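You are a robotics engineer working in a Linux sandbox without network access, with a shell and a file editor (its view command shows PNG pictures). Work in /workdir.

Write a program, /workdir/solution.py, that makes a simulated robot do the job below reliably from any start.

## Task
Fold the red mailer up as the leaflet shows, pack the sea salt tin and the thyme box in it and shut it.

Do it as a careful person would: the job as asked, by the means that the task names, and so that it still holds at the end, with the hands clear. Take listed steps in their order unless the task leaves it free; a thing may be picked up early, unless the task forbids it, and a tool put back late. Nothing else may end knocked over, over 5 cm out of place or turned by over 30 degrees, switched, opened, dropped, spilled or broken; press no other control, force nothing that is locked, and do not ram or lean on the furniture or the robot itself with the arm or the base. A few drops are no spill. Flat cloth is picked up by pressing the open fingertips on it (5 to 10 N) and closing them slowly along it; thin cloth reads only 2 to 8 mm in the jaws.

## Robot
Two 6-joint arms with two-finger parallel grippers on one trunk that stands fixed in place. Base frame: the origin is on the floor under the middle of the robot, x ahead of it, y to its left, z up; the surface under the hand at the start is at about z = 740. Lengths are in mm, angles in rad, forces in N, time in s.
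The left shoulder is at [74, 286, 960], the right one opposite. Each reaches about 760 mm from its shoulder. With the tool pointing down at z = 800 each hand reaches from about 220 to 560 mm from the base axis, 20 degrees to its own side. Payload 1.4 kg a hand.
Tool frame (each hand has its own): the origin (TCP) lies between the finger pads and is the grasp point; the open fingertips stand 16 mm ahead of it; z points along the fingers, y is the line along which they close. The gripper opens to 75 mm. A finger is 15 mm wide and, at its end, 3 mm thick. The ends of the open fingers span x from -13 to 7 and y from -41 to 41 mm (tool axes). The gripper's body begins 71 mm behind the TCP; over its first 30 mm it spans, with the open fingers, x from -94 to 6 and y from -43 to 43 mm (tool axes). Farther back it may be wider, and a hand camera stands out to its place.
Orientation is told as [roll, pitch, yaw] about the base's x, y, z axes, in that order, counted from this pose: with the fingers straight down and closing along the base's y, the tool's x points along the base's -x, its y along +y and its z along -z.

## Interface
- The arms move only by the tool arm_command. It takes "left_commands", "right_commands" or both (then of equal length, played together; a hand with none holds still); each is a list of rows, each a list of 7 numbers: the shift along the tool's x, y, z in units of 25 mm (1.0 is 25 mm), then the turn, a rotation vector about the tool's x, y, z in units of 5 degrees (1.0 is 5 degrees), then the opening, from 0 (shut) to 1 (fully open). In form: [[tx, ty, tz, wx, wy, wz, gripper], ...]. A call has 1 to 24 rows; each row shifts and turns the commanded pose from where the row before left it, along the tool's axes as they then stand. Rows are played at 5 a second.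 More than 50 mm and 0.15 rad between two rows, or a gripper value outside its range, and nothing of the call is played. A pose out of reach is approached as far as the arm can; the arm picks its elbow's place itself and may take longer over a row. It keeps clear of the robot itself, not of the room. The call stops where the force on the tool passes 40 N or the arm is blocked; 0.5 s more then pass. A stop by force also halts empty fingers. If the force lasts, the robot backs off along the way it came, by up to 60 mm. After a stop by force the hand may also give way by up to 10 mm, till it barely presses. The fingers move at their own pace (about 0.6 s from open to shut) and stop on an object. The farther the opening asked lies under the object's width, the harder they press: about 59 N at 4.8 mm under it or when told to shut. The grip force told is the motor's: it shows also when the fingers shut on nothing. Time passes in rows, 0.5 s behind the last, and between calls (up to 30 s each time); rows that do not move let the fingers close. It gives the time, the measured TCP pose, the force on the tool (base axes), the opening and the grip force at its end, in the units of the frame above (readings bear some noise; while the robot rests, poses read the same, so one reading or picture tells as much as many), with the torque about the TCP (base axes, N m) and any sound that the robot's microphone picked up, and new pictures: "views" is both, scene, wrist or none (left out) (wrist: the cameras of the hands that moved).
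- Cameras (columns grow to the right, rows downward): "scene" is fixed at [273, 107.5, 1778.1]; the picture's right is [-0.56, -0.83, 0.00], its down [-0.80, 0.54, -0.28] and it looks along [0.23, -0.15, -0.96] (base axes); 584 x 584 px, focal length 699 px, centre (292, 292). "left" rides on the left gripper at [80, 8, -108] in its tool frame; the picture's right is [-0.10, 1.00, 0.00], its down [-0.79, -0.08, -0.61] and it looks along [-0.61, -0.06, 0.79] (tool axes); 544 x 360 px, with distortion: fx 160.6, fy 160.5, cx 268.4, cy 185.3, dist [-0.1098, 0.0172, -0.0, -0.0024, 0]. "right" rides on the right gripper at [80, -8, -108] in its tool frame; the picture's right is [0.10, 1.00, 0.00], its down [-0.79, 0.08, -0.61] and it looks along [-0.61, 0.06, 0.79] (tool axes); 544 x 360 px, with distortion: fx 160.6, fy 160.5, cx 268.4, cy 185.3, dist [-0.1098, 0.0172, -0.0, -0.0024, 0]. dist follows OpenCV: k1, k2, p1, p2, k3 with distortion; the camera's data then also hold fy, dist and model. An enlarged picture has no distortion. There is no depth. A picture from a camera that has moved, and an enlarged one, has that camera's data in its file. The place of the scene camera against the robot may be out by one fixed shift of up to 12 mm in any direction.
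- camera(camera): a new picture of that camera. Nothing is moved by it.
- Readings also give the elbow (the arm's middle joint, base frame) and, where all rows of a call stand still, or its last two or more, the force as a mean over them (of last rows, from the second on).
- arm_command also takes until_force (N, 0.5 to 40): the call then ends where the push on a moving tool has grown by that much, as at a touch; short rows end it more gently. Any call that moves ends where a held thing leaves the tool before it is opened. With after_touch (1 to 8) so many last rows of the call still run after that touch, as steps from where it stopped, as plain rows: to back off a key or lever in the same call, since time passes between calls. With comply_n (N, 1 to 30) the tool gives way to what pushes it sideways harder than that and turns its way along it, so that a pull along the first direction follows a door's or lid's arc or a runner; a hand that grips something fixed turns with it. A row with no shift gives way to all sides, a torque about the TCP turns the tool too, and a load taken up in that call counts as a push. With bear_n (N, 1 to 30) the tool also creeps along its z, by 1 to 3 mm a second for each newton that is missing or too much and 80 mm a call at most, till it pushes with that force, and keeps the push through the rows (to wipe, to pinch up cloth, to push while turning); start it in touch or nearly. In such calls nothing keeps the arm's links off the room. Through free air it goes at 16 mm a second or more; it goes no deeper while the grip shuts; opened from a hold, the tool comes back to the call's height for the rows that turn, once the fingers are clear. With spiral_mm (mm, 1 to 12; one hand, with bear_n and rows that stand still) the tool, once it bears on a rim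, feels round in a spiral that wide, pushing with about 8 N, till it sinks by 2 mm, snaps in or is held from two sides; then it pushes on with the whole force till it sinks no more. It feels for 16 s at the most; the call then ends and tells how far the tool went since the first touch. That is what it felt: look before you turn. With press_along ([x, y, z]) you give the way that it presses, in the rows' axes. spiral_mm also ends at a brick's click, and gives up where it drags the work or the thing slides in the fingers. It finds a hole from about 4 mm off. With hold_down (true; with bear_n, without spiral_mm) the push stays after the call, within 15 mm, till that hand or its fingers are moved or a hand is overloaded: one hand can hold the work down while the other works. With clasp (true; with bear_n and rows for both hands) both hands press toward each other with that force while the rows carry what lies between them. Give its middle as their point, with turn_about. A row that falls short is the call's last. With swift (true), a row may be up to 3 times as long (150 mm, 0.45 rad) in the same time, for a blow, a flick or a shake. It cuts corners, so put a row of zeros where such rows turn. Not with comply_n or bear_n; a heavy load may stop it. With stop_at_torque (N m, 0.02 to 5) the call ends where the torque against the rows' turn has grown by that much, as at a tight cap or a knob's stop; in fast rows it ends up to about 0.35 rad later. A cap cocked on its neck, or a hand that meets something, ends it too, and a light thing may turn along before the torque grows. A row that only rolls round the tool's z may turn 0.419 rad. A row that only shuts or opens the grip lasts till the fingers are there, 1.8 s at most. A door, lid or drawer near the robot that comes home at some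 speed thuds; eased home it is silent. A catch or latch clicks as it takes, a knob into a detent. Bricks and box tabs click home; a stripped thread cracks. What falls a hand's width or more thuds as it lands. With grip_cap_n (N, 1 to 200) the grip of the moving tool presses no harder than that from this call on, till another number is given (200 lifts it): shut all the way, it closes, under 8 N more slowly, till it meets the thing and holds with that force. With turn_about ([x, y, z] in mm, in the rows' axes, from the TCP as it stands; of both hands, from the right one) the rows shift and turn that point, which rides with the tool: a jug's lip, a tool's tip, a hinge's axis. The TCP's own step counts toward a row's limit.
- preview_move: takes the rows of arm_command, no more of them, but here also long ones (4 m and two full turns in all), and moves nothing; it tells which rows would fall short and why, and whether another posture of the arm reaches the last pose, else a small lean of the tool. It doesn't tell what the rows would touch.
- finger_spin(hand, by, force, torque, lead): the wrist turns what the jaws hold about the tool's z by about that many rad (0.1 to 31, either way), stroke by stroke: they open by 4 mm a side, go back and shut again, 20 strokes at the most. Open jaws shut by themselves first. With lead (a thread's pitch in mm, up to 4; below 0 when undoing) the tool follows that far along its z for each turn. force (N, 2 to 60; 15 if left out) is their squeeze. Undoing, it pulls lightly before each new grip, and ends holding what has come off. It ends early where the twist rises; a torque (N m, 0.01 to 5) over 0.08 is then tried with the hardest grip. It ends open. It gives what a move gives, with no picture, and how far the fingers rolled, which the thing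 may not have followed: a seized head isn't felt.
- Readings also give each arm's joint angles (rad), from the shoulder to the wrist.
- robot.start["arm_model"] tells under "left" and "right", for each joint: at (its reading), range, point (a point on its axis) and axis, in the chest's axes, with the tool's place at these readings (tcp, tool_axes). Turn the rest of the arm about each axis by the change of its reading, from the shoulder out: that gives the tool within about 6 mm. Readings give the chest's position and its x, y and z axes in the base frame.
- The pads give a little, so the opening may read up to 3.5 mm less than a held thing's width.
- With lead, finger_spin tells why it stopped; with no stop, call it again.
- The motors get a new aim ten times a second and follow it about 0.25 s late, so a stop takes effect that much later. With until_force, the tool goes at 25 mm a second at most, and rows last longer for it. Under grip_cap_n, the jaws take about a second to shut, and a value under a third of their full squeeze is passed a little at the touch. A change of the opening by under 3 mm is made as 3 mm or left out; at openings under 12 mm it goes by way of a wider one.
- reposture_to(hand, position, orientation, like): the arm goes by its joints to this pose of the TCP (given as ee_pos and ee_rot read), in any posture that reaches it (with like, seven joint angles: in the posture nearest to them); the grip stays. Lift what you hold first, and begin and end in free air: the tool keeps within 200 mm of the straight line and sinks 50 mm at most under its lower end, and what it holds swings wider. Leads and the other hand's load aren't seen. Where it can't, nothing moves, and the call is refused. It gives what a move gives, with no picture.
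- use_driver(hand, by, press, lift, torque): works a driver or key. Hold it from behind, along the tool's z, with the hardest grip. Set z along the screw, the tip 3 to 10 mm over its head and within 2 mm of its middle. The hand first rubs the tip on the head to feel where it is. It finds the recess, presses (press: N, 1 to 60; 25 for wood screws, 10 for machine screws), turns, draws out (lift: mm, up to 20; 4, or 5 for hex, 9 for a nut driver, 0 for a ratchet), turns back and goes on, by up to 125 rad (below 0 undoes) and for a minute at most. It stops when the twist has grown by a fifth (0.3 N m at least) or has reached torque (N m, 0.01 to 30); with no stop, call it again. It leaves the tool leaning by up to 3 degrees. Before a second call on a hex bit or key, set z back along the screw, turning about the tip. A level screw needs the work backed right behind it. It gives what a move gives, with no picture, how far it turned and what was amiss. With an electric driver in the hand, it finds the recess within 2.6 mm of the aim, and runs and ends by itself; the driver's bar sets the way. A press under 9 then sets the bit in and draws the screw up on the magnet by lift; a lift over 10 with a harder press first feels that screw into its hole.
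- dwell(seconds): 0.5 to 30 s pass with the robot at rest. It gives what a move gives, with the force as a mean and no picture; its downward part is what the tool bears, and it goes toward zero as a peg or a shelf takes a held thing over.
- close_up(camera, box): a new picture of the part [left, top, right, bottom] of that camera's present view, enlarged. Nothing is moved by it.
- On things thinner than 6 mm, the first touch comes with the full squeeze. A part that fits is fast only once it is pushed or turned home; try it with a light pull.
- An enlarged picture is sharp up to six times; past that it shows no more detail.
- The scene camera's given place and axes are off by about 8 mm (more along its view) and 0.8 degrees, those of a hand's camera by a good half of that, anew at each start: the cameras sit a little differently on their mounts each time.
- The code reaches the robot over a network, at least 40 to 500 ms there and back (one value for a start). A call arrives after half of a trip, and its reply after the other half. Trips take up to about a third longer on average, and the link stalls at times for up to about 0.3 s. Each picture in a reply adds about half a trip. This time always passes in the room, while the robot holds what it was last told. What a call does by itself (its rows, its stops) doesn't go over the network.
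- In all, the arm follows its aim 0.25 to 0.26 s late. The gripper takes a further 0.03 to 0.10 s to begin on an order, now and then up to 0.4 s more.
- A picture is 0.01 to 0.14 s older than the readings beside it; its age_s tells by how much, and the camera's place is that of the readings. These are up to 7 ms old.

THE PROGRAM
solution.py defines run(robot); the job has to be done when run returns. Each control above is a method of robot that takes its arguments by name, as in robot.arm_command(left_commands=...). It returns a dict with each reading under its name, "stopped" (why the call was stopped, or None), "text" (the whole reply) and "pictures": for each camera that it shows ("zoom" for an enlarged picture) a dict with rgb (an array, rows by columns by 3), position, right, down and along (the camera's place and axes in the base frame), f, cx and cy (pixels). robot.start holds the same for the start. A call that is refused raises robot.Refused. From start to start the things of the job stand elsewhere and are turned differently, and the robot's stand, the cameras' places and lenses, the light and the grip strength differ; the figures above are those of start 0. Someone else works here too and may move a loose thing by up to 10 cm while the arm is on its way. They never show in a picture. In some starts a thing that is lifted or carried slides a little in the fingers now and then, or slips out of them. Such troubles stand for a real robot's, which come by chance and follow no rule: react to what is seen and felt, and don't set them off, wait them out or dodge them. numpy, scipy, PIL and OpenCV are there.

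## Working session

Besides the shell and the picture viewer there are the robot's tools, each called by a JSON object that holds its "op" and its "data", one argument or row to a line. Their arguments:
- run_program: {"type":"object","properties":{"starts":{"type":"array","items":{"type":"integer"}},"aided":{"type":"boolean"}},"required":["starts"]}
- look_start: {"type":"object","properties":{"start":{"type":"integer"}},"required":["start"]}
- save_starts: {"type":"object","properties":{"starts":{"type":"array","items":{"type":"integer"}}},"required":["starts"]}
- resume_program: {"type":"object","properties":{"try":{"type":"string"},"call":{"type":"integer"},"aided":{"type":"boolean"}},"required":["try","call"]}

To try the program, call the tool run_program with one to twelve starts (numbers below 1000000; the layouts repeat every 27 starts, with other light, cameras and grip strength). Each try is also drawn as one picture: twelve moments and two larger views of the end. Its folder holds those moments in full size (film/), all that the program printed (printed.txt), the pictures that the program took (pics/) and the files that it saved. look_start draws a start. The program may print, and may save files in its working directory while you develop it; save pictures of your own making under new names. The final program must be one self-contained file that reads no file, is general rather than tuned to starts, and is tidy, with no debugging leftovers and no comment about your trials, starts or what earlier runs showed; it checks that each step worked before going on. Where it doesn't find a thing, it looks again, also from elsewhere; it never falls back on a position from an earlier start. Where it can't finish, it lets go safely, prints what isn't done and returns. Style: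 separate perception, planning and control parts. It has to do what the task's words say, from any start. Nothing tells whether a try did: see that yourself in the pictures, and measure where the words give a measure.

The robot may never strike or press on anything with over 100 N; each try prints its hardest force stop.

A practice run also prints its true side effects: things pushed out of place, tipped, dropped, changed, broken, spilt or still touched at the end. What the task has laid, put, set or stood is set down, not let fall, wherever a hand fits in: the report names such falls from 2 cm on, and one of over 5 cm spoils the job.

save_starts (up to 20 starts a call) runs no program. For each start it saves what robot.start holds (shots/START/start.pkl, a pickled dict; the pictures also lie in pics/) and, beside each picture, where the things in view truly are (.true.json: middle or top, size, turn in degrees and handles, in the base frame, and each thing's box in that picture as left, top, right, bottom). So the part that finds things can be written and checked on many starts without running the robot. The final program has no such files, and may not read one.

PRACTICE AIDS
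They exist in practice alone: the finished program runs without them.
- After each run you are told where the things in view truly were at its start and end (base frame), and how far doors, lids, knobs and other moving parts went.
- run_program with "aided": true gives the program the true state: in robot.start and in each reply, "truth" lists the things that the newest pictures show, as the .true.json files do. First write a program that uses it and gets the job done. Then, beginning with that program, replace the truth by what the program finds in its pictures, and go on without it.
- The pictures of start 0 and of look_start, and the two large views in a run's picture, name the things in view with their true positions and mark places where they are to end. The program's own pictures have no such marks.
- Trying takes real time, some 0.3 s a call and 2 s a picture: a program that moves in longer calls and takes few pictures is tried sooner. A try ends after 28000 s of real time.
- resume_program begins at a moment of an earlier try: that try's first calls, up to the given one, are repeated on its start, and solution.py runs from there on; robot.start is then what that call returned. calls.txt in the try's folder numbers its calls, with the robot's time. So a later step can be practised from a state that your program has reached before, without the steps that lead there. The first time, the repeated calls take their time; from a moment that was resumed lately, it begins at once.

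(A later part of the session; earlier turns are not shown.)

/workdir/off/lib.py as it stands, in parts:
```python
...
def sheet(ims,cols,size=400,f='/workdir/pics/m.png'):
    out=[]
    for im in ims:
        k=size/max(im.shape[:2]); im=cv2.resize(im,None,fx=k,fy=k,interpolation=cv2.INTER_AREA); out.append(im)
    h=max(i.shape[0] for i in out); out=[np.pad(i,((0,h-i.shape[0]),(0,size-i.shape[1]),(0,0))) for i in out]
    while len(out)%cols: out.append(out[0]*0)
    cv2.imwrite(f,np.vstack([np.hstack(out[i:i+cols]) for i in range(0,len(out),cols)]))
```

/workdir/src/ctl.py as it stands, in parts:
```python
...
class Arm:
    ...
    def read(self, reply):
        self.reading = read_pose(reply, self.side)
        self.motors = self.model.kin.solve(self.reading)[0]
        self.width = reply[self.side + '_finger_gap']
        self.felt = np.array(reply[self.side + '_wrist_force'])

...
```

```bash
cd /workdir; cat exp/ops1.py exp/ops2.py exp/ops3.py
```

```text
def sincos(d): return np.sin(np.radians(d)),np.cos(np.radians(d))
def park(g,s): g.arms[s].to(tool([330,-s*330,900],-Z,-X),75)
SPOTS=np.array([(u,v,3) for u in range(-180,181,20) for v in (-30,0,30)]+[(u,v,3) for u in range(-60,61,20) for v in (-85,-65,70,95,130,160,190)],float)
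def drag(g,M,goal,press=11,mu=.6):
    Ms=[mix(M,goal,t) for t in np.linspace(0,1,7)]; W=np.array([apply(m,SPOTS) for m in Ms])
    cost={s:(np.linalg.norm(W[...,:2]-[395,-s*150],axis=2)**4).mean(0) for s in(-1,1)}
    apart=(W[:,:,None,1]-W[:,None,:,1]).min(0)
    i,j=np.unravel_index((cost[-1][:,None]+cost[1]+1e7*np.maximum(0,190-apart)**2).argmin(),apart.shape)
    P={-1:W[:,i],1:W[:,j]}; G=lambda s,p:tool(p,[0,.3*s,-1],[-1,-.4*s,0]); A=g.arms
    for s in A: A[s].to(up(70,G(s,P[s][0])),0); A[s].to(up(8,G(s,P[s][0])),step=15)
    g.settle(g.L,g.R,within=2)
    for s in A: A[s].to(G(s,P[s][0]),step=4); A[s].to(force=-press*Z,rows=2)
    n=int(max(np.linalg.norm(P[s][1]-P[s][0]) for s in A)/12)+1
    for s in A:
        for k in range(1,7):
            F=press*(mu*unit(P[s][k]-P[s][k-1]+1e-6)-Z)
            if k==1: A[s].to(force=F,rows=2)
            A[s].to(G(s,P[s][k]),force=F,rows=n)
    g.card(M=goal); g.rep('drag',g.L)
    for arm in A.values(): arm.aim=arm.pose; arm.to(force=-press*Z,rows=2); arm.to(rows=2); arm.to(up(12,arm.aim),step=6); arm.to(up(70,arm.aim))
    g.rep('dragged',g.R)
def flip(g,arm,M,hold,out,xdir,lean,length,top=45,press=25,cap=15,a0=-2.0):
    o=np.array([*out,0.]); xd=np.array([*xdir,0.]); ax=np.cross(o,Z); sn,cs=sincos(lean)
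    z=-Z*cs-xd*sn
    sy=np.sign(np.cross(z,xd)@o); cx=6 if lean>0 else -4 if lean<0 else 1
    def P(a,gap,h=0):
        at=np.array([cx,-sy*(gap/2+1.5),16]); return M@about([*hold,3+h],turn(ax,a))@tool([*hold,3+h],z,xd,at),at
    G=min(75,length+12)
    mid=np.array([cx,0,16]); arm.to(P(a0,G,60)[0],G,at=mid); arm.to(P(a0,G,8)[0],at=mid,step=12); g.settle(arm)
    arm.to(P(a0,G)[0],at=mid,step=3); arm.to(force=-15*Z,at=mid,rows=3); g.play()
    G2=length+3
    arm.gap=G2-14; arm.to(P(a0,G2+3)[0],force=-press*Z,at=P(0,G2+3)[1],rows=5); g.play(grip_cap_n=cap)
    T,at=P(top,G2+3); arm.to(T,force=-press*Z,at=at); g.rep('flip',arm)
    arm.to(at=at,rows=2); arm.to(P(top-3,G,8)[0],G,at=at,rows=3); arm.to(P(top-35,G,50)[0]); g.rep('rel',arm)
def on_panel(M,name,angles,tip,z,x): return M@panel_poses(angles)[name]@tool([*tip,1.5],[*z,0],[*x,0])
def mix(A,B,t): return blend(A,B,float(np.clip(t,0,1)),np.zeros(3))
def place(x,y,yaw): return pose(turn(Z,yaw),[x,y,740])
def lean(tip,az,el,roll=0,at=(0,0,16)):
    sa,ca=sincos(az); se,ce=sincos(el); d=np.array([ca*ce,sa*ce,se])
    return tool(tip,-d,turn(d,-roll)@[sa,-ca,0],at)
def up(h,T): return pose(None,h*Z)@T
def hold(g,arm,T,press=22,above=70):
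    arm.to(up(above,T),0); arm.to(up(8,T),step=15); g.settle(arm,within=3); arm.to(T,step=4); arm.to(force=-press*Z,rows=4); g.play(grip_cap_n=200)
def unhold(g,arm,above=80):
    arm.to(rows=4); arm.to(up(12,arm.aim),step=6); arm.to(up(above-12,arm.aim))
def moment(L,th): return .9*L*min(1,th/40)
def back_push(g,M):
    L,R=g.L,g.R
    R.to(M@lean((190,170,70),20,45),0); R.to(M@lean((170,195,28),22,19))
    hold(g,L,M@lean((20,-30,3),-118,32,180)); g.settle(R,within=3); g.rep('ready',R)
    R.to(M@lean((110,170,27),25,19),step=12); g.rep('in',R)
    for th in range(38,149,10):
        s,c=sincos(th); T=M@lean((45,52.5+50*c+4*s,1.5+50*s-4*c),np.interp(th,[38,90,140],[32,50,55]),np.interp(th,[38,60,90,140],[20,25,38,62]))
        R.to(T,force=M[:3,:3]@[0,-s,c]*moment(170,th)/50*min(1,th/70),step=8)
        if th in (38,68,98,128,148): g.settle(R,within=5,tries=2); g.rep(th,R)
    for k in range(2): R.correct(); g.rep('more',R)
    for th in (125,100,70):
        s,c=sincos(th); R.to(M@lean((45,52.5+50*c+4*s,1.5+50*s-4*c),45,np.interp(th,[60,90,140],[25,38,62])),step=10)
    R.to(M@lean((170,120,80),25,35)); unhold(g,L); g.rep('rel',R)
def front_fold(g,arm,M,M2,M3):
    sn,cs=sincos(28)
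    P=lambda M,th,h=0: up(h,on_panel(M,'front',{'front':th},(-32,-90),(sn,cs),(-1,0)))
    th0=g.truth['front wall']['now']; a=52
    T=P(M,a); T[:3,3]+=apply(P(M,th0),[0,0,4])-apply(T,[0,0,4])+2*Z
    arm.to(up(40,T)@pose(None,[0,0,-50]),28); arm.to(pose(None,M[:3,:3]@[0,-28,10])@T); g.settle(arm); arm.to(T,step=8); g.settle(arm); g.rep('fork',arm); g.look(arm.side)
    arm.gap=0; arm.to(P(M,a,1),rows=4); g.play(grip_cap_n=200); g.rep('grasp',arm)
    for th in range(60,151,10):
        arm.to(P(mix(M,M2,(th-50)/80),th,1),force=-Z*th/40)
        if th in(90,120,140,150): g.rep(th,arm)
    for th in (125,105,85): arm.to(P(mix(M2,M3,(146-th)/60),th,1))
    g.rep('back',arm); arm.to(gap=30,rows=2); arm.to(arm.aim@pose(None,[0,0,-60])); g.rep('rel',arm)

def tilted(tip,du,dv,heading,at=(0,0,16)):
    "body leans du degrees toward +u and dv toward +v; tool x points along heading (deg from +u)"
    R=rotvec(np.radians([-dv,du,0]))@turn(Z,heading+180)@TOOL_DOWN
    return pose(R,np.array(tip,float)-R@np.array(at,float))
def tip_corners(T,gap): return apply(T,[(x,s*(gap/2+2.5),16) for x in(-4,6) for s in(-1,1)])
def front_fold(g,arm,M,M2,M3):
    sn,cs=sincos(28); th0=g.truth['front wall']['now']; a=52; G=32
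    g.card({'back':15,'front':th0},['front'],M)
    d=min(22,(60*sincos(th0)[0]-6)/sincos(a)[0])
    P=lambda M,th,h=0: up(h,on_panel(M,'front',{'front':th},(-32,-112.5+d),(sn,cs),(-1,0)))
    T=P(np.eye(4),a); c=tip_corners(T,G); c=c[c[:,2].argmin()]
    T=M@pose(None,[0,-52.5-56-c[1],2-c[2]])@T
    arm.to(up(30,T)@pose(None,[0,0,-60]),G); arm.to(T@pose(None,[0,0,-25]),step=15); g.settle(arm,within=3); arm.to(T,step=6); g.rep('fork',arm)
    arm.gap=0; arm.to(P(M,a,0),force=-2*Z,rows=4); g.play(grip_cap_n=200); g.rep('grasp',arm)
    for th in range(60,161,10):
        m=mix(M,M2,(th-50)/80); g.card({'front':min(th,140)},M=m)
        arm.to(P(m,min(th,153),1),force=-Z*th/40)
        if th in(160,): g.rep(th,arm); g.robot.dwell(seconds=12)
    for th in (125,105,85): m=mix(M2,M3,(146-th)/60); g.card({'front':th},M=m); arm.to(P(m,th,1))
    g.settle(arm); g.rep('back',arm); arm.to(gap=30,rows=2); arm.to(arm.aim@pose(None,[0,0,-60])); g.rep('rel',arm)
def back_push(g,M):
    L,R=g.L,g.R; g.card({'back':15,'front':80},['back','lid',('wing',1),('outer',-1)],M)
    R.to(M@lean((190,170,70),20,45),0); R.to(M@lean((160,185,12),15,28))
    H=M@lean((-80,-22,3),200,34,180); L.to(up(110,H),0)
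    hold(g,L,H,press=28); g.settle(R,within=3); g.rep('ready',R)
    R.to(M@lean((112,174,12),15,28),step=12); g.rep('in',R); R.to(M@lean((92,162,36),20,19),step=10)
    def P(th):
        s,c=sincos(th); r=np.interp(th,[30,70],[100,54])
        return M@lean((np.interp(th,[30,80],[70,-10]),52.5+r*c+4*s,1.5+r*s-4*c),np.interp(th,[30,60,90,140],[22,42,56,58]),np.interp(th,[38,60,90,140],[17,22,38,62])),M[:3,:3]@[0,-s,c]*moment(170,th)/r
    for th in range(28,149,10):
        g.card({'back':min(th,142)}); T,F=P(th); R.to(T,force=F,step=10)
        if th in (38,68,98,128,148): g.settle(R,within=6,tries=1); g.rep(th,R)
    g.robot.dwell(seconds=12); g.rep('more',R)
    for th in (125,100,70): g.card({'back':max(th,80)}); R.to(P(th)[0],step=10)
    R.to(M@lean((170,120,80),25,35)); unhold(g,L,110); g.rep('rel',R)
def shift(g,arm,M,goal):
    sn,cs=sincos(20); g.card({},['front'],M)
    P=lambda M,h=0: up(h,on_panel(M,'front',{'front':84},(-35,-95),(sn,cs),(-1,0)))
    arm.to(P(M,45),30); g.settle(arm,within=3); arm.to(P(M),step=12); arm.gap=0; arm.to(rows=3); g.rep('grasp',arm)
    for t in (.25,.5,.75,1): m=mix(M,goal,t); g.card(M=m); arm.to(P(m))
    g.settle(arm); arm.to(gap=30,rows=2); arm.to(P(goal,45)); g.rep('shifted',arm)
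def steady(g,s,M,goal,th=84):
    arm=g.arms[s]; sn,cs=sincos(44); g.card({},['front',('front_ear',s)],M)
    P=lambda M,th,h=0: up(h,on_panel(M,'front',{'front':th},(s*48,-96),(-s*sn,cs),(s,0)))
    arm.to(P(M,th,55),34); g.settle(arm,within=3); arm.to(P(M,th),step=12); g.settle(arm,tries=2); arm.to(gap=0,rows=7); arm.to(rows=2); g.play(grip_cap_n=200); g.rep('grasp',arm)
    for t in (.25,.5,.75,1): m=mix(M,goal,t); g.card({'front':89},M=m); arm.to(P(m,89))
    g.settle(arm); arm.to(force=-18*Z,rows=4); g.rep('steady',arm)
def mir(s,tip,du,dv,heading,at=(0,0,16)):
    return tilted((s*tip[0],tip[1],tip[2]),s*du,dv,90+s*(heading-90),(at[0],s*at[1],at[2]))
EAR={1:[46,2,-91,17, 38,-35,-95,16, 12,-42,-85,15],-1:[34,-14,18,17, 44,-2,8,16, 37,3,-13,15]}
def ears(g,M,s):
    A=g.arms[s]; g.card({'back':84},[('front_ear',s),('back_ear',s),'front',('front_ear',-s)],M); g.focus=[s*85,0,30]
    for name,e in(('back_ear',1),('front_ear',-1)):
        def P(ph,r=38):
            sn,c=sincos(ph); o=[np.interp(ph,[0,70,140],EAR[e][k::4]) for k in range(4)]
            return M@mir(s,(85+r*c+5*sn,e*(55-r*sn+5*c),o[3]),*o[:3]), M[:3,:3]@[-s*sn,-e*c,-.5*np.clip(ph/100-.4,0,1)]*moment(55,max(ph,0))/r
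        T=P(-35,42)[0]; out=pose(None,M[:3,:3]@[s*35,0,8])@T; A.to(up(70,out),0); A.to(out); A.to(T,step=15); g.settle(A,within=3,tries=2); g.rep(name,A)
        for ph in range(-20,146,15):
            g.card({(name,s):min(ph,140)}); T,F=P(ph); A.to(T,force=F,step=10)
            if ph in(40,85,115,145): g.settle(A,within=4,tries=1)
            g.log(ph,A)
        g.rep(ph,A)
        g.robot.dwell(seconds=12)
        for ph in (120,90,60): g.card({(name,s):max(ph,80)}); A.to(P(ph)[0],step=12)
        A.to(pose(None,M[:3,:3]@[s*50,0,35])@A.aim); g.rep('rel',A)
def upright(g,M,s):
    A=g.arms[s]; g.card({'back':76},['front',('front_ear',-s)])
    W=lambda v,w:M@mir(s,(108,v,w),50,-8,-80)
    A.to(M@mir(s,(180,20,140),40,-15,-60),0); A.to(pose(None,M[:3,:3]@[s*60,0,0])@W(115,135)); A.to(W(115,128)); g.rep('behind',A); g.card({'back':92},[('wing',s),'front',('front_ear',-s)]); A.to(W(48,130),step=10); g.rep('back',A)
    g.card({'back':83}); A.to(W(85,135),step=10); A.to(pose(None,M[:3,:3]@[s*60,0,0])@W(95,135)); A.to(M@mir(s,(180,20,140),40,-15,-60))
    g.rep('upright',A)
def side(g,M,s):
    A=g.arms[s]; g.card({'back':83},['front',('front_ear',-s),('outer',s),('top',s),('inner',s),('outer',-s)],M); D=lambda u,w:M[:3,:3]@[s*u,0,w]
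    def go(u,w,tilt,gap,F=(0,0),**k):
        T=M@about([s*u,0,w],turn(Y,s*tilt))@mir(s,(u,np.interp(u,[100,190],[-12,-2]),w),0,np.interp(u,[100,190],[-25,-12]),-90,(1,gap/2,16))
        A.to(T,gap,force=D(*F),at=[1,s*gap/2,16],**k)
    def roll(d,K,push=1):
        K=np.array(K,float)
        for i in np.arange(0,len(K)-.9,1/3):
            o,tp,inn,t,gap=[np.interp(i,range(len(K)),k) for k in K.T]; ang={('outer',s):o,('top',s):tp,('inner',s):inn}; g.card(ang)
            p=apply(panel_poses(ang)['inner',s],[s*(156+d),0,-2]); sn,c=sincos(min(175,o+tp+inn/2)); Fn=push*(moment(105,o)/(68+d)+moment(70,tp*2)/(d+7))
            go(s*p[0],p[2],t,gap,(-Fn*sn,Fn*c),step=12)
        if push: g.settle(A,within=4,tries=1); g.rep('%d,%d'%(o,tp+inn),A)
    go(235,60,45,0); go(228,8,56,0); g.settle(A,within=2,tries=2); go(203,8,56,0,step=8); g.rep('under',A)
    roll(44,[(0,0,20,56,0),(25,5,30,56,0),(55,5,30,56,0),(82,5,30,50,0)])
    roll(44,[(82,5,30,50,0),(55,2,25,56,0),(28,0,20,56,0)],0)
    roll(12,[(28,0,20,56,10)],0); g.settle(A,within=2,tries=2); g.rep('repin',A)
    roll(12,[(28,0,20,56,10),(60,2,22,52,40),(86,5,25,35,40)])
    roll(12,[(86,5,25,35,40),(88,40,40,32,35),(90,95,50,25,30)]); g.robot.dwell(seconds=8)
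    go(58,46,0,48,(0,-2),rows=5); go(56,12,0,48,(1,-2),step=6); g.settle(A,within=3,tries=2); g.rep('deep',A)
    for gap in (30,0,0):
        try: go(85-gap/2-gap/6,13,0,gap,rows=3); g.rep(gap,A)
        except Blocked: A.gap=gap
    go(85,12,0,0,rows=5); g.play(grip_cap_n=6); g.rep('ease',A)
    go(85,8,0,0,(0,-12),rows=6); g.rep('draw',A)
    A.aim=A.pose; A.to(rows=3); g.play(grip_cap_n=2); g.rep('light',A)
    A.to(gap=40,rows=6); g.play(grip_cap_n=200); A.to(up(70,A.aim)); g.rep('rel',A); g.look(A.side)
def seat(g,M,s):
    A=g.arms[s]; T=M@mir(s,(81.5,-5,65),0,-25,-90,(4,0,16))
    A.to(up(25,T),0); A.to(up(7,T),step=8); g.settle(A,within=2); A.to(T,step=3)
    for F in(8,16,24): A.to(force=-F*Z,rows=3); g.rep('seat%d'%F,A)
    A.to(rows=3); A.to(up(30,T),step=10); g.rep('seated',A)
def let_go(g,arm): arm.to(rows=3); arm.to(gap=30,rows=2); arm.to(up(60,arm.aim),step=15); g.rep('free',arm)

TRAY={'front':90,'back':90,**{(n,s):90 for n in('outer','top','inner','front_ear','back_ear') for s in(-1,1)}}
def pack(g,M,s,name):
    A=g.arms[s]; t=g.truth[name]; g.card(TRAY,[],M); w=52 if s<0 else 48
    G=tilted((0,-9,5),0,-30,-90)
    I=max((place(*t['centre'][:2],t['yaw']+k) for k in(90,-90)),key=lambda I:A.model.joints(I@G)[1])
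    A.to(up(70,I@G),75); A.to(up(22,I@G)); g.settle(A); A.to(I@G); g.settle(A); A.gap=0; A.to(rows=5); g.play(grip_cap_n=12); g.rep('picked',A)
    A.to(up(40,I@G),step=15); P=lambda u,v,h:M@pose(turn(Y,-s*12),[s*u,v,8+h])@G; T=P(33,2,0)
    A.to(P(200,-25,60)); A.to(P(130,-25,72)); A.to(P(34,-20,72)); A.to(up(64,T),step=12); g.settle(A); g.rep('over',A); g.look(A.side); A.to(up(3,T),step=8); T=P(33,7.5-1.5*s,0); A.to(up(2,T),rows=2); g.settle(A,tries=2); A.to(T,force=-3*Z,rows=2); g.rep('down',A)
    A.gap=w-3; A.to(gap=w+8,rows=3); A.to(up(70,T),step=15); g.play(grip_cap_n=200); A.to(P(60,-40,80)); g.rep('out',A); park(g,s); g.rep('packed',A)
def wing(g,M,s,l=-5):
    A=g.arms[s]; g.card({},['tuck',('wing',s)],M); g.focus=None; Ld=about([0,52.5,62.6],turn(X,l))
    def P(ph,r=36):
        sn,c=sincos(ph); o=[np.interp(ph,[0,70,140,170],k) for k in([51,52,42,35],[2,-14,-44,-50],[-92,-95,-104,-106])]
        return M@mir(s,apply(Ld,(77+r*c+5*sn,52.5-r*sn+5*c,108)),*o), M[:3,:3]@[-s*sn,-c,0]*moment(90,max(ph,0))/r
    T=P(-35,42)[0]; out=pose(None,M[:3,:3]@[s*50,0,10])@T; A.to(pose(None,M[:3,:3]@[s*30,-60,0])@out,0); A.to(out); g.play(); A.to(T,step=15); g.settle(A,within=3,tries=2); g.rep('wing',A)
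    for ph in range(-8,161,15):
        g.card({('wing',s):ph}); T,F=P(ph); A.to(T,force=F,step=10)
        if ph in(82,157): g.settle(A,within=4,tries=1); g.rep(ph,A)
    g.robot.dwell(seconds=12)
    for ph in (140,120,90,60): g.card({('wing',s):max(ph,90)}); A.to(P(ph)[0],step=12)
    A.to(pose(None,M[:3,:3]@[s*50,0,10])@A.aim); g.rep('rel',A)
def on_tuck(M,s,l,t):
    sn,cs=sincos(58); return on_panel(M,'tuck',{'back':90,'lid':l,'tuck':t},(s*36,248),(-s*sn,-cs),(s,0))
def take_tuck(g,M,s):
    A=g.arms[s]; g.card({},['tuck','lid','front'],M); l,t=g.truth['lid']['now'],g.truth['tuck flap']['now']; T=on_tuck(M,s,l,t)
    A.to(pose(None,M[:3,:3]@[s*50,0,0])@T@pose(None,[0,0,-70]),40); A.to(T@pose(None,[0,0,-55])); g.settle(A,within=3); A.to(T,step=12); A.to(gap=0,rows=8); A.to(rows=2); g.rep('tgrasp',A)
def drop_tuck(g,A): A.to(rows=3); A.to(gap=30,rows=2); A.to(A.aim@pose(None,[0,0,-80])); g.rep('rel',A)
def tuck(g,M,s):
    A=g.arms[s]; take_tuck(g,M,s)
    for t in range(15,116,10):
        l=np.interp(t,[0,40,80,115],[-2,-5,-20,-45]); g.card({'tuck':t,'lid':l}); sl,cl=sincos(-l); A.to(on_tuck(M,s,l,t),force=M[:3,:3]@[0,cl,-sl]*min(2.6,t/25))
    g.rep(t,A); g.robot.dwell(seconds=10)
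    for l,t in ((-30,100),(-15,85),(-5,70)): g.card({'tuck':t,'lid':l}); A.to(on_tuck(M,s,l,t))
    g.settle(A,within=3,tries=2)
def close(g,M,s):
    A=g.arms[s]; g.card({},['tuck','lid'],M); g.focus=[-s*60,-30,80]; l0,t0=g.truth['lid']['now'],g.truth['tuck flap']['now']
    def hand(p,tilt,gap,finger,F=(0,0,0),**k):
        at=np.array([4,finger*s*(gap/2+1),16]); A.to(M@about(p,turn(X,tilt))@tilted(p,s*30,0,90-s*90,at),gap,force=M[:3,:3]@F,at=at,**k)
    def spot(l,t): ang={'back':90,'lid':l,'tuck':t}; g.card(ang); return apply(panel_poses(ang)['tuck'],[0,215.2+38,-1.5])
    hand(spot(l0,t0)+[s*120,-10,25],15,62,1); hand(spot(l0,t0)+[0,0,18],15,62,1); g.settle(A,within=2); g.rep('above',A)
    K=np.array([(l0,t0,15),(l0+8,95,5),(12,120,-12)],float)
    for i in np.arange(0,2.1,1/3):
        l,t,tilt=[np.interp(i,range(3),k) for k in K.T]; hand(spot(l,t),tilt,62,1,(0,0,-3.5*min(1,i)),step=8)
        if abs(i-1)<.1: g.settle(A,within=3,tries=1)
    g.settle(A,within=2.5,tries=2); g.rep('pushed',A)
    hand(spot(12,120),-12,34,1,(0,0,-2),rows=5); g.rep('pinched',A)
    for l in range(18,67,6):
        sn,c=sincos(l); hand(spot(l,120),l-24,34,1,(0,-1.5*c,-1.5*sn))
        if l in(42,54,66): g.settle(A,within=3,tries=1); g.rep(l,A)
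    back=lambda l:apply(about([0,52.5,62.6],turn(X,l-66))@inverse(M)@T,[4,-s*18,16]); T=A.aim
    hand(back(67),28,48,-1,(0,0,-2),rows=3); hand(back(68),18,70,-1,(0,0,-2),rows=3); g.card({'tuck':100}); g.rep('open',A)
    for l in range(72,91,3): g.card({'lid':l,'tuck':90}); hand(back(l),15,70,-1,(0,0,-5))
    g.rep('down',A)
    for F in(8,14,20): hand(back(90),15,70,-1,(0,0,-F),rows=3); g.rep('press',A)
    g.robot.dwell(seconds=10); A.to(rows=3); A.to(up(50,A.aim),step=8); g.rep('shut',A)
```

```bash
cd /workdir; cat exp/e13a.py exp/e15.py exp/base2.py; cat off/lib.py off/things.py off/ortho.py; cat off/dry.py; cat dry.sh mk.sh marks.sh
```

```text
def run(robot):
    g=XRig(robot); L,R=g.L,g.R; g.card({},list(PANELS))
    drag(g,g.M(),place(390,0,-113)); park(g,-1); g.play()
    flip(g,R,g.M(),(152,0),(1,0),(0,-1),8,61,top=45)
    flip(g,R,g.M(),(40,-47),(0,-1),(1,0),15,60,top=45)
    flip(g,R,g.M(),(100,45),(0,1),(1,0),15,63,top=48); park(g,1); g.play()
    flip(g,L,g.M(),(-152,0),(-1,0),(0,-1),12,61,top=45)
    g.mark('flipped')
    front_fold(g,L,g.M(),place(360,0,-72),place(375,10,-126)); g.mark('front')
    back_push(g,g.M()); park(g,1); g.mark('back')
    steady(g,-1,g.M(),place(400,0,-90)); g.mark('steady')
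    ears(g,g.M(),1); g.mark('ears')
    upright(g,g.M(),1); g.mark('upright')
    side(g,g.M(),1); g.mark('side')
    seat(g,g.M(),1); park(g,1); let_go(g,L); park(g,-1); g.mark('right')
    steady(g,1,g.M(),place(400,0,-90))
    ears(g,g.M(),-1); upright(g,g.M(),-1); g.mark('upright2')
    side(g,g.M(),-1); seat(g,g.M(),-1); park(g,-1); let_go(g,R); park(g,1); g.mark('tray')
def run(robot):
    g=XRig(robot); L,R=g.L,g.R; g.restore('051_start9','tray'); g.look()
    steady(g,1,g.M(),place(420,0,-90),90); let_go(g,R); park(g,1); g.rep('moved')
    pack(g,g.M(),-1,'sea salt tin'); pack(g,g.M(),1,'thyme box'); g.mark('packed')
    steady(g,-1,g.M(),g.M(),90); tuck(g,g.M(),1); R.to(force=-10*Z,rows=3); g.rep('pressed',R); let_go(g,L)
    wing(g,g.M(),-1,-9); drop_tuck(g,R)
    take_tuck(g,g.M(),-1); L.to(on_tuck(g.M(),-1,-5,70)); g.settle(L,within=3,tries=2); L.to(force=-10*Z,rows=3); g.rep('pressed',L)
    wing(g,g.M(),1,-9); drop_tuck(g,L); park(g,-1); g.rep('parked')
    g.mark('wings')
    close(g,g.M(),1); park(g,1); g.rep('end'); robot.dwell(seconds=10); g.rep('later')

import pickle
np.set_printoptions(precision=2,suppress=True,linewidth=200)
def tool(tip,z,x,at=(0,0,16)):
    z=unit(z); x=unit(np.array(x,float)-z*(z@np.array(x,float))); R=np.stack([x,np.cross(z,x),z],1)
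    return pose(R,np.array(tip,float)-R@np.array(at,float))
class XRig(Rig):
    def __init__(s,robot):
        s0=pickle.load(open('/workdir/shots/9/start.pkl','rb'))
        robot.start.setdefault('arm_model',s0['arm_model']); s.scene=s0['pictures']['scene']
        resumed='left_ee_pos' not in robot.start or robot.start['clock']>0
        if resumed: robot.start.update(robot.dwell(seconds=.5))
        Rig.__init__(s,robot); s.truth={}; s.note(robot.start); s.n=0
        for a in s.arms.values(): a.model.errors[:21]=CAL[a.side]; a.restart()
        s.L,s.R=s.arms[-1],s.arms[1]; s.states={}
    def restore(s,tr,name):
        st=pickle.load(open(f'/workdir/runs/{tr}/state_{name}.pkl','rb'))
        for k,a in s.arms.items(): a.__dict__.update(st[k])
        s.truth=st['truth']
    def mark(s,name):
        s.play(); r=s.robot.dwell(seconds=.5)
        pickle.dump({k:{n:getattr(a,n) for n in('command','sense','trim','force','at','aim','gap')} for k,a in s.arms.items()}|{'truth':s.truth},open(f'state_{name}.pkl','wb')); print('MARK',name,r['clock'])
    def take(s,r):
        Rig.take(s,r)
        ex=[l for l in r['text'].split('\n') if not l.startswith(('left_','right_','chest','clock','left joints','right joints','stops so'))]
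        if ex: print('  >>',[e[:200] for e in ex])
        if r['stopped']:
            for a in s.arms.values():
                if a.side+' hand' in r['stopped'] and 'the tool;' not in r['stopped']: print('tip',apply(a.pose,TIP).round(),'cam',apply(a.pose,[104,0,-96]).round(),'F',a.felt,'M',r[a.side+'_moment'],'q',a.motors)
    def card(s,*a,**k): pass
    def note(s,r):
        s.fresh=set()
        for t in r.get('truth',[]): n=t['name'].replace('red mailer ',''); s.truth[n]=t; s.fresh.add(n)
    def look(s,cam='scene'):
        r=s.robot.camera(camera=cam); s.note(r); return r
    def zoom(s,c,half=200):
        p=s.scene; d=np.array(c)-p['position']; z=d@p['along']
        x=p['cx']+p['f']*(d@p['right'])/z; y=p['cy']+p['f']*(d@p['down'])/z; r=p['f']*half/z
        r=s.robot.close_up(camera='scene',box=[int(x-r),int(y-r),int(x+r),int(y+r)]); s.note(r); return r
    def M(s):
        t=s.truth['red mailer']; return pose(turn(Z,t['yaw']),[*t['centre'][:2],740])
    def angles(s,key):
        t=s.truth['red mailer']; old=getattr(s,key,{}); now={''.join(w[0] for w in k.split()):round(t['now']) for k,t in s.truth.items() if 'now' in t}
        for k in('sea salt tin','thyme box'): c=apply(inverse(s.M()),s.truth[k]['centre']); now.update({k[:2]+'U':round(c[0]),k[:2]+'V':round(c[1])} if abs(c[:2]).max()<90 else {})
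        out=' '.join('%s=%d'%(k,v) for k,v in now.items() if abs(v-old.get(k,0))>1); old.update({k:v for k,v in now.items() if abs(v-old.get(k,0))>1})
        p=[*t['centre'],t['yaw'],t['tilt']]
        if np.abs(np.subtract(p,old.get('p',0))).max()>1: out+=' @%d,%d,%d,%d,t%d'%tuple(p); old['p']=p
        setattr(s,key,old); return out
    def log(s,*a): s.rep(*a,quiet=True)
    def rep(s,t,arm=None,cam=None,quiet=False):
        s.play()
        if cam: s.look(cam)
        else:
            s.zoom(s.M()[:3,3]+40*Z,170)
            if getattr(s,'focus',None) is not None: s.zoom(apply(s.M(),s.focus),45)
        e=''
        if arm: M=s.M(); e='m%d,%d,%d g%.0f F%d,%d,%d'%(*(M[:3,:3].T@arm.miss()).round(),arm.width,*(M[:3,:3].T@arm.felt).round())
        print(t,e,s.angles('logged'),file=open('log.txt','a'))
        if not quiet: print(t,e,s.angles('said'))
def hzoom(g,arm,P,half=40):
    s=1 if arm.side=='left' else -1
    C=arm.pose@pose(np.array([[-s*.0975,.9952,0],[-.787,-s*.077,-.612],[-.609,-s*.060,.791]]).T,[80,8*s,-108])
    c=apply(inverse(C),P); x,y=c[:2]/c[2]; r=x*x+y*y; k=1-.1098*r+.0172*r*r; x=268.4+160.6*x*k; y=185.3+160.5*y*k; h=max(20,160*half/c[2])
    r=g.robot.close_up(camera=arm.side,box=[int(max(0,x-1.5*h)),int(max(0,y-h)),int(min(544,x+1.5*h)),int(min(360,y+h))]); g.note(r); return r
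import pickle,sys,time,os
os.environ['OMP_NUM_THREADS']=os.environ['OPENBLAS_NUM_THREADS']='1'
for _f in 'kin blank arm see see2 plan ctl'.split():
    if os.path.exists(f'/workdir/src/{_f}.py'): exec(compile(open(f'/workdir/src/{_f}.py').read(),_f,'exec'))
np.set_printoptions(precision=2,suppress=True,linewidth=200)
def overlay(v,state,text=''):
    im=v.lens['rgb'][...,::-1].copy(); im[v.clear<.5]=im[v.clear<.5]*.6+[70,30,0]
    if state:
        poses=frame(state)@np.array(list(panel_poses(state).values())); k,P,o=red_borders(v,poses)
        if len(P):
            for p,d in zip(v.pixels(P),border_offsets(v,P,o,2)[0]): cv2.circle(im,tuple((p*8).round().astype(int).tolist()),10,(0,255,0) if abs(d)<1.5 else (255,0,255),-1,cv2.LINE_AA,3)
    cv2.putText(im,text,(3,20),0,.7,(0,255,255),2); return im
def sheet(ims,cols,size=400,f='/workdir/pics/m.png'):
    out=[]
    for im in ims:
        k=size/max(im.shape[:2]); im=cv2.resize(im,None,fx=k,fy=k,interpolation=cv2.INTER_AREA); out.append(im)
    h=max(i.shape[0] for i in out); out=[np.pad(i,((0,h-i.shape[0]),(0,size-i.shape[1]),(0,0))) for i in out]
    while len(out)%cols: out.append(out[0]*0)
    cv2.imwrite(f,np.vstack([np.hstack(out[i:i+cols]) for i in range(0,len(out),cols)]))
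import json,glob,pickle,numpy as np
def things(i):
    out={}
    for f in glob.glob(f'/workdir/shots/{i}/pics/*.true.json'):
        d=json.load(open(f)); d=d if isinstance(d,list) else d.get('things',d)
        for t in d:
            c=t.get('centre') or t.get('top')
            if c: out[t['name'],round(c[0]),round(c[1])]=t
    return out
def find(i,n): return [t for k,t in things(i).items() if k[0]==n][0]
if __name__=='__main__':
  for i in range(27):
    T=things(i); s=''
    for n in('red mailer','sea salt tin','thyme box'):
        t=[t for k,t in T.items() if k[0]==n]; s+=' %4d,%4d,%4d |'%(*t[0]['centre'][:2],t[0]['yaw']) if t else ' ? |'
    o=sorted([(abs(k[2]),k) for k in T if not k[0].startswith(('red mailer','sea','thyme','goal'))])
    print('%2d'%i,s,' '.join('%s(%d,%d)'%(k[0][:4],k[1],k[2]) for _,k in [x for x in o if x[1][2]>0][:1]+[x for x in o if x[1][2]<0][:3]))
  print({k[0]:t.get('size') for k,t in T.items() if not k[0].startswith('red')})
import pickle,sys,numpy as np,cv2
ims=[]
for i in map(int,sys.argv[1:]):
    p=pickle.load(open(f'/workdir/shots/{i}/start.pkl','rb'))['pictures']['scene']
    x,y=np.meshgrid(np.arange(900,100,-4.),np.arange(650,-650,-4.),indexing='ij'); d=np.stack([x,y,x*0+740],-1)-p['position']; z=d@p['along']
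    im=cv2.remap(p['rgb'],(p['cx']+p['f']*(d@p['right'])/z).astype('f'),(p['cy']+p['f']*(d@p['down'])/z).astype('f'),1)[...,::-1].copy()
    for k in range(200,900,100): im[(900-k)//4,::6]=(255,255,0)
    cv2.putText(im,str(i),(2,14),0,.5,(0,255,255)); ims.append(im)
while len(ims)%5: ims.append(im*0)
cv2.imwrite('/workdir/pics/m.png',np.vstack([np.hstack(ims[i:i+5]) for i in range(0,len(ims),5)]))
"dry run of solution.py with an ideal robot. usage: dry.py x y yaw [draw tags...]"
import pickle,sys,numpy as np
ns={}; exec(open('/workdir/solution.py').read(),ns)
exec(open('/workdir/off/chk.py').read())
class Fake:
    class Refused(Exception): pass
    def __init__(s):
        s.start=pickle.load(open('/workdir/shots/9/start.pkl','rb')); s.start['truth']=[dict(name='red mailer',centre=[float(sys.argv[1]),float(sys.argv[2]),741],yaw=float(sys.argv[3]),tilt=0)]+[dict(name=n,now=20) for n in ('back wall','right back ear','front wall')]+[dict(name='sea salt tin',centre=[388,271,749],yaw=149),dict(name='thyme box',centre=[570,-241,749],yaw=-82)]
    def dwell(s,**k): return dict(clock=0)
    def camera(s,**k): return {}
    close_up=camera
A=ns['Arm']; worst={}; ANG={}; SKIP=[]; ims=[]
oq=A.queue; ot=A.to
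def low(k,v,tag=''):
    if v<worst.get(k,(1e9,))[0]: worst[k]=(v,tag)
def short(n): return str(n) if not isinstance(n,tuple) else n[0]+'LR'[n[1]>0]
def queue(s,c,gap):
    q,r=s.model.kin.solve(c); rg=s.model.kin.range; low('room',r*100,s.side[0]+str(np.minimum(q-rg[:,0],rg[:,1]-q).argmin()+1)); oq(s,c,gap); s.command=c
def to(s,goal=None,*a,**k):
    a0=s.aim; ot(s,goal,*a,**k)
    for sh in ((.25,.5,.75,1) if ns['steps_between'](a0,s.aim,20,.3)>1 else (1,)):
        T=ns['blend'](a0,s.aim,sh); c=check(s.side,T,s.gap,G[0].M(),ANG,SKIP+['floor'])
        for n in('tab','ftab','plate'): low(n,c[n],s.side[0])
        for n in('body','fing'): low(n,c[n][0],s.side[0]+':'+short(c[n][1]))
    low('arms',min(arms_dist(G[0].L.command,G[0].L.gap,G[0].R.command,G[0].R.gap),arms_dist(G[0].L.aim,G[0].L.gap,G[0].R.aim,G[0].R.gap)))
    return s
AM=ns['ArmModel']; og=AM.off_the_stand
def guard(s,q): T=og(s,q); low('guard',s.kin.forward(q)[0,3]-T[0,3]); return T
AM.off_the_stand=guard
A.queue=queue; A.to=to; A.pose=property(lambda s:s.aim if hasattr(s,'aim') else s.reading); G=[]
def play(s,**k):
    for a in s.arms.values(): a.rows=[]
def rep(s,t,*a,**k):
    for arm in s.arms.values(): arm.to(force=arm.force,at=arm.at)
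    print(t,' '.join('%s=%.0f%s'%(k,*v) for k,v in worst.items() if v[0]<dict(room=40,tab=30,ftab=4,plate=20,guard=-.5,body=25,fing=12,arms=70)[k])); worst.clear()
    if str(t) in sys.argv[4:]:
        for eye in ((-500,-150,350),(-1,0,500)): ims.append(draw(s.M(),ANG,[(x.side,x.aim,x.gap) for x in s.arms.values()],eye,size=360))
def card(s,skip=None,**k): pass
def card(s,ang={},skip=None,M=None):
    ANG.update(ang)
    for k,n in(('lid','lid'),('tuck','tuck flap')): s.truth[n]=dict(now=ANG.get(k,0))
    if skip is not None: SKIP[:]=skip
    if M is not None: s.truth['red mailer'].update(centre=list(M[:3,3]),yaw=np.degrees(np.arctan2(M[1,0],M[0,0])))
XR=ns['XRig']; oi=XR.__init__
def init(s,r): G[:]=[s]; oi(s,r)
XR.__init__=init; XR.play=play; XR.rep=rep; XR.mark=lambda s,n:0; XR.card=card; ns['hzoom']=lambda *a,**k:0
ns['run'](Fake())
if ims: sheet(ims,'/workdir/pics/m.png',4 if len(ims)>2 else 2)
#!/bin/bash
cd /workdir; python3 off/dry.py 419 -27 -90 "$@" | sed -E 's/ftab=[0-3][lr]//;s/ftab=-0[lr]//;s/body=(1[0-9]|2[0-9])[lr]:[a-zA-Z_]*//;s/fing=([3-9]|1[0-9])[lr]:[a-zA-Z_]*//;s/tab=(1[2-9]|2[0-9]|30)[lr]//;s/room=(2[5-9]|[34][0-9])[lr][0-9]//;s/arms=[56][0-9]//' | awk 'NF>1'
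#!/bin/bash
cd /workdir; cat src/kin.py src/blank.py src/arm.py src/ctl.py exp/cal9.py exp/base2.py "$@" > solution.py; python3 -c "import ast;ast.parse(open('/workdir/solution.py').read())"
#!/bin/bash
# marks.sh run -> call numbers of marks
cd /workdir; r=${1:-$(ls runs | tail -1)}; grep MARK runs/$r/printed.txt | while read a n t; do echo -n "$n=$(grep " $t s dwell" runs/$r/calls.txt | cut -d' ' -f1 | head -1) "; done; echo $r
```

```bash
cd /workdir; cat > off/t12.py <<'E'
exec(open('/workdir/off/lib.py').read())
ims=[]
for n in (5,13,16,23):
    d=pickle.load(open(f'runs/058_start{n}/data.pkl','rb'))
    print(n,len(d['V']),len(d['W']),[ (w['name'][0],cv2.imdecode(w['jpg'],1).shape[:2],'dist' in w['lens']) for w in d['W']])
    if n in(13,23): ims+=[cv2.imdecode(w['jpg'],1)[...,::-1].copy() for w in d['V'][:3]+d['W']][:12]+[np.zeros((50,50,3),'u1')]*max(0,9-len(d['W']))
sheet(ims,6,300)
E
python3 off/t12.py; cat off/chk.py
```

```text
5 19 9 [('s', (584, 584), False), ('r', (358, 544), False), ('l', (358, 544), False), ('s', (584, 584), False), ('r', (358, 544), False), ('l', (358, 544), False), ('s', (584, 584), False), ('r', (358, 544), False), ('l', (358, 544), False)]
13 19 9 [('s', (584, 584), False), ('r', (358, 544), False), ('l', (358, 544), False), ('s', (584, 584), False), ('r', (358, 544), False), ('l', (358, 544), False), ('s', (584, 584), False), ('r', (358, 544), False), ('l', (358, 544), False)]
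16 19 9 [('s', (584, 584), False), ('r', (358, 544), False), ('l', (358, 544), False), ('s', (584, 584), False), ('r', (358, 544), False), ('l', (358, 544), False), ('s', (584, 584), False), ('r', (358, 544), False), ('l', (358, 544), False)]
23 19 9 [('s', (584, 584), False), ('r', (358, 544), False), ('l', (358, 544), False), ('s', (584, 584), False), ('r', (358, 544), False), ('l', (358, 544), False), ('s', (584, 584), False), ('r', (358, 544), False), ('l', (358, 544), False)]
import sys,pickle,numpy as np,cv2
exec(open('/workdir/src/kin.py').read()); exec(open('/workdir/src/blank.py').read())
np.set_printoptions(precision=2,suppress=True,linewidth=200)
am=pickle.load(open('/workdir/shots/0/start.pkl','rb'))['arm_model']
K={h:Kinematics(am[h],np.array([0,0,960.])) for h in('left','right')}
def box(lo,hi,d=12):
    g=[np.linspace(a,b,max(2,int((b-a)/d)+1)) for a,b in zip(lo,hi)]
    P=np.stack(np.meshgrid(*g,indexing='ij'),-1).reshape(-1,3)
    return P[(np.isclose(P,lo)|np.isclose(P,hi)).any(1)]
def finger():
    P=[]
    for z in np.arange(16,-55,-5.):
        xb=np.interp(-z,[-16,0,25,40,48],[-4,-16,-45,-65,-92]); t=np.interp(16-z,[0,35,60,70],[2.5,9,24,26])
        for x in np.linspace(xb,6,int((6-xb)/7)+2): P+=[(x,0,z),(x,t,z)]
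    return np.array(P)
FING=finger()
BODY=np.vstack([box((-94,-43,-101),(6,43,-71)),[(-44+32*np.cos(a),32*np.sin(a),z) for a in np.arange(0,6.28,.5) for z in range(-100,-200,-14)]])
CAM=np.vstack([box((0,-12,-135),(60,12,-120)),box((60,-26,-138),(104,26,-96))])
def hand_parts(T,gap):
    f=FING+[0,gap/2,0]
    return dict(f1=apply(T,f),f2=apply(T,f*[1,-1,1]),body=apply(T,BODY),cam=apply(T,CAM))
def arm_spheres(h,T):
    q,room=K[h].solve(T); _,p,a=K[h].chain(q); S=[]
    for A,B,r in((p[1],p[2],42),(p[2],p[3],38),(p[3],p[4],42)):
        S+=[(*(A+(B-A)*t),r) for t in np.linspace(0,1,int(np.linalg.norm(B-A)/25)+2)]
    return np.array(S),q,room
def poly_dist(P,poly):
    a=poly; b=np.roll(poly,-1,0); d=b-a; w=P[:,None,:2]-a
    t=np.clip((w*d).sum(2)/(d*d).sum(1),0,1); e=np.linalg.norm(w-t[...,None]*d,axis=2).min(1)
    c=((a[:,1]>P[:,None,1])!=(b[:,1]>P[:,None,1]))&(w[...,0]<d[:,0]*w[...,1]/np.where(d[:,1]==0,1e-9,d[:,1]))
    e[c.sum(1)%2==1]=0
    return np.hypot(e,P[:,2]-1.5)-1.5
def card_dist(P,M,ang,skip=()):
    ps=panel_poses(ang); best=(1e9,None)
    for n,pn in PANELS.items():
        if n in skip: continue
        d=poly_dist(apply(inverse(M@ps[n]),P),pn[3]).min()
        if d<best[0]: best=(d,n)
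    return best
def tool(tip,z,x,at=(0,0,16)):
    z=unit(z); x=unit(np.array(x,float)-z*(z@np.array(x,float))); R=np.stack([x,np.cross(z,x),z],1)
    return pose(R,np.array(tip,float)-R@np.array(at,float))
def MM(x=360,y=0,yaw=-90): return pose(turn(Z,yaw),[x,y,740])
def check(h,T,gap,M,ang,skip=()):
    S,q,room=arm_spheres(h,T); H=hand_parts(T,gap); rest=np.vstack([H['body'],H['cam']]); F=np.vstack([H['f1'],H['f2']])
    tab=min(rest[:,2].min(),(S[:,2]-S[:,3]).min())-740
    A=np.vstack([np.c_[rest,np.zeros(len(rest))],S[12:]])
    plate=(np.linalg.norm(np.maximum(0,np.c_[A[:,0]-158,abs(A[:,2]-904)-11,abs(A[:,1])-400]),axis=1)-A[:,3]).min()
    plate=plate_dist(h,T,gap,S)
    return dict(room=room,q=q,tab=tab,ftab=F[:,2].min()-740,plate=plate,body=card_dist(rest,M,ang),fing=card_dist(F,M,ang,skip))
def fmt(c): return 'room %.2f tab %.0f ftab %.0f plate %.0f body %.0f %s fing %.0f %s q %s'%(c['room'],c['tab'],c['ftab'],c['plate'],*c['body'],*c['fing'],c['q'])
def arms_dist(TL,gl,TR,gr):
    A=[]
    for h,T,g in(('left',TL,gl),('right',TR,gr)):
        P=np.vstack(list(hand_parts(T,g).values())); A.append(np.vstack([np.c_[P,np.zeros(len(P))],arm_spheres(h,T)[0]]))
    from scipy.spatial.distance import cdist
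    return (cdist(A[0][:,:3],A[1][:,:3])-A[0][:,3:]-A[1][:,3]).min()
def draw(M,ang,hands,eye=(-500,-250,450),size=420,span=520):
    from scipy.spatial import ConvexHull
    c=M[:3,3]+[0,0,80]; al=-unit(eye); rt=unit(np.cross(al,Z)); dn=np.cross(al,rt); R=np.stack([rt,dn,al],1)
    im=np.full((size,size,3),235,np.uint8); zb=np.full((size,size),1e9); yy,xx=np.mgrid[:size,:size]
    def face(P,col,edge=False):
        Q=(P-c)@R; Q[:,:2]=Q[:,:2]*size/span+size/2
        n=np.cross(Q-Q.mean(0),np.roll(Q,-1,0)-Q.mean(0)).sum(0)
        if abs(n[2])<1e-6: return
        m=np.zeros((size,size),np.uint8); cv2.fillPoly(m,[Q[:,:2].round().astype(np.int32)],1)
        if edge: cv2.polylines(m,[Q[:,:2].round().astype(np.int32)],True,2)
        z=np.clip(Q[0,2]-(n[0]*(xx-Q[0,0])+n[1]*(yy-Q[0,1]))/n[2],Q[:,2].min(),Q[:,2].max()); k=(m>0)&(z<zb); zb[k]=z[k]
        im[k]=np.array(col)*(.5+.5*abs(unit(n)@unit([.3,.6,.7]))); im[k&(m==2)]=0
    ps=panel_poses(ang)
    for n,pn in PANELS.items(): face(apply(M@ps[n],np.c_[pn[3],np.full(len(pn[3]),1.5)]),(70,70,240),True)
    for h,T,g in hands:
        H=hand_parts(T,g); parts=[H['f1'][:60],H['f1'][50:],H['f2'][:60],H['f2'][50:],H['body'][:-104],H['body'][-104:],H['cam']]
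        for P in parts:
            for s in ConvexHull(P).simplices: face(P[s].copy(),(150,130,110))
        for s in arm_spheres(h,T)[0]: face(s[:3]+s[3]*np.array([rt*np.cos(a)+dn*np.sin(a) for a in np.arange(0,6.28,.5)]),(210,210,210),True)
    return im
def sheet(ims,f,cols=3):
    ims=list(ims)
    while len(ims)%cols: ims.append(ims[0]*0)
    cv2.imwrite(f,np.vstack([np.hstack(ims[i:i+cols]) for i in range(0,len(ims),cols)]))
def sincos(d): return np.sin(np.radians(d)),np.cos(np.radians(d))
def lean(tip,az,el,roll=0,at=(0,0,16)):
    "body toward azimuth az (from +u to +v), elevation el; roll 0: tool x horizontal, clockwise of az; 90: camera on top"
    sa,ca=sincos(az); se,ce=sincos(el); d=np.array([ca*ce,sa*ce,se])
    return tool(tip,-d,turn(d,-roll)@[sa,-ca,0],at)
def plate_dist(h,T,gap=0,S=None):
    if S is None: S=arm_spheres(h,T)[0]
    C=np.vstack([S[-5,:3],S[-1,:3],apply(T,[(-44,0,-85),(86,0,-122)])])
    a=C[:,0]-149; b=abs(C[:,2]-832)-33
    return (np.hypot(np.maximum(a,0),np.maximum(b,0))+np.minimum(0,np.maximum(a,b))-[54,64,74,32]).min()
```

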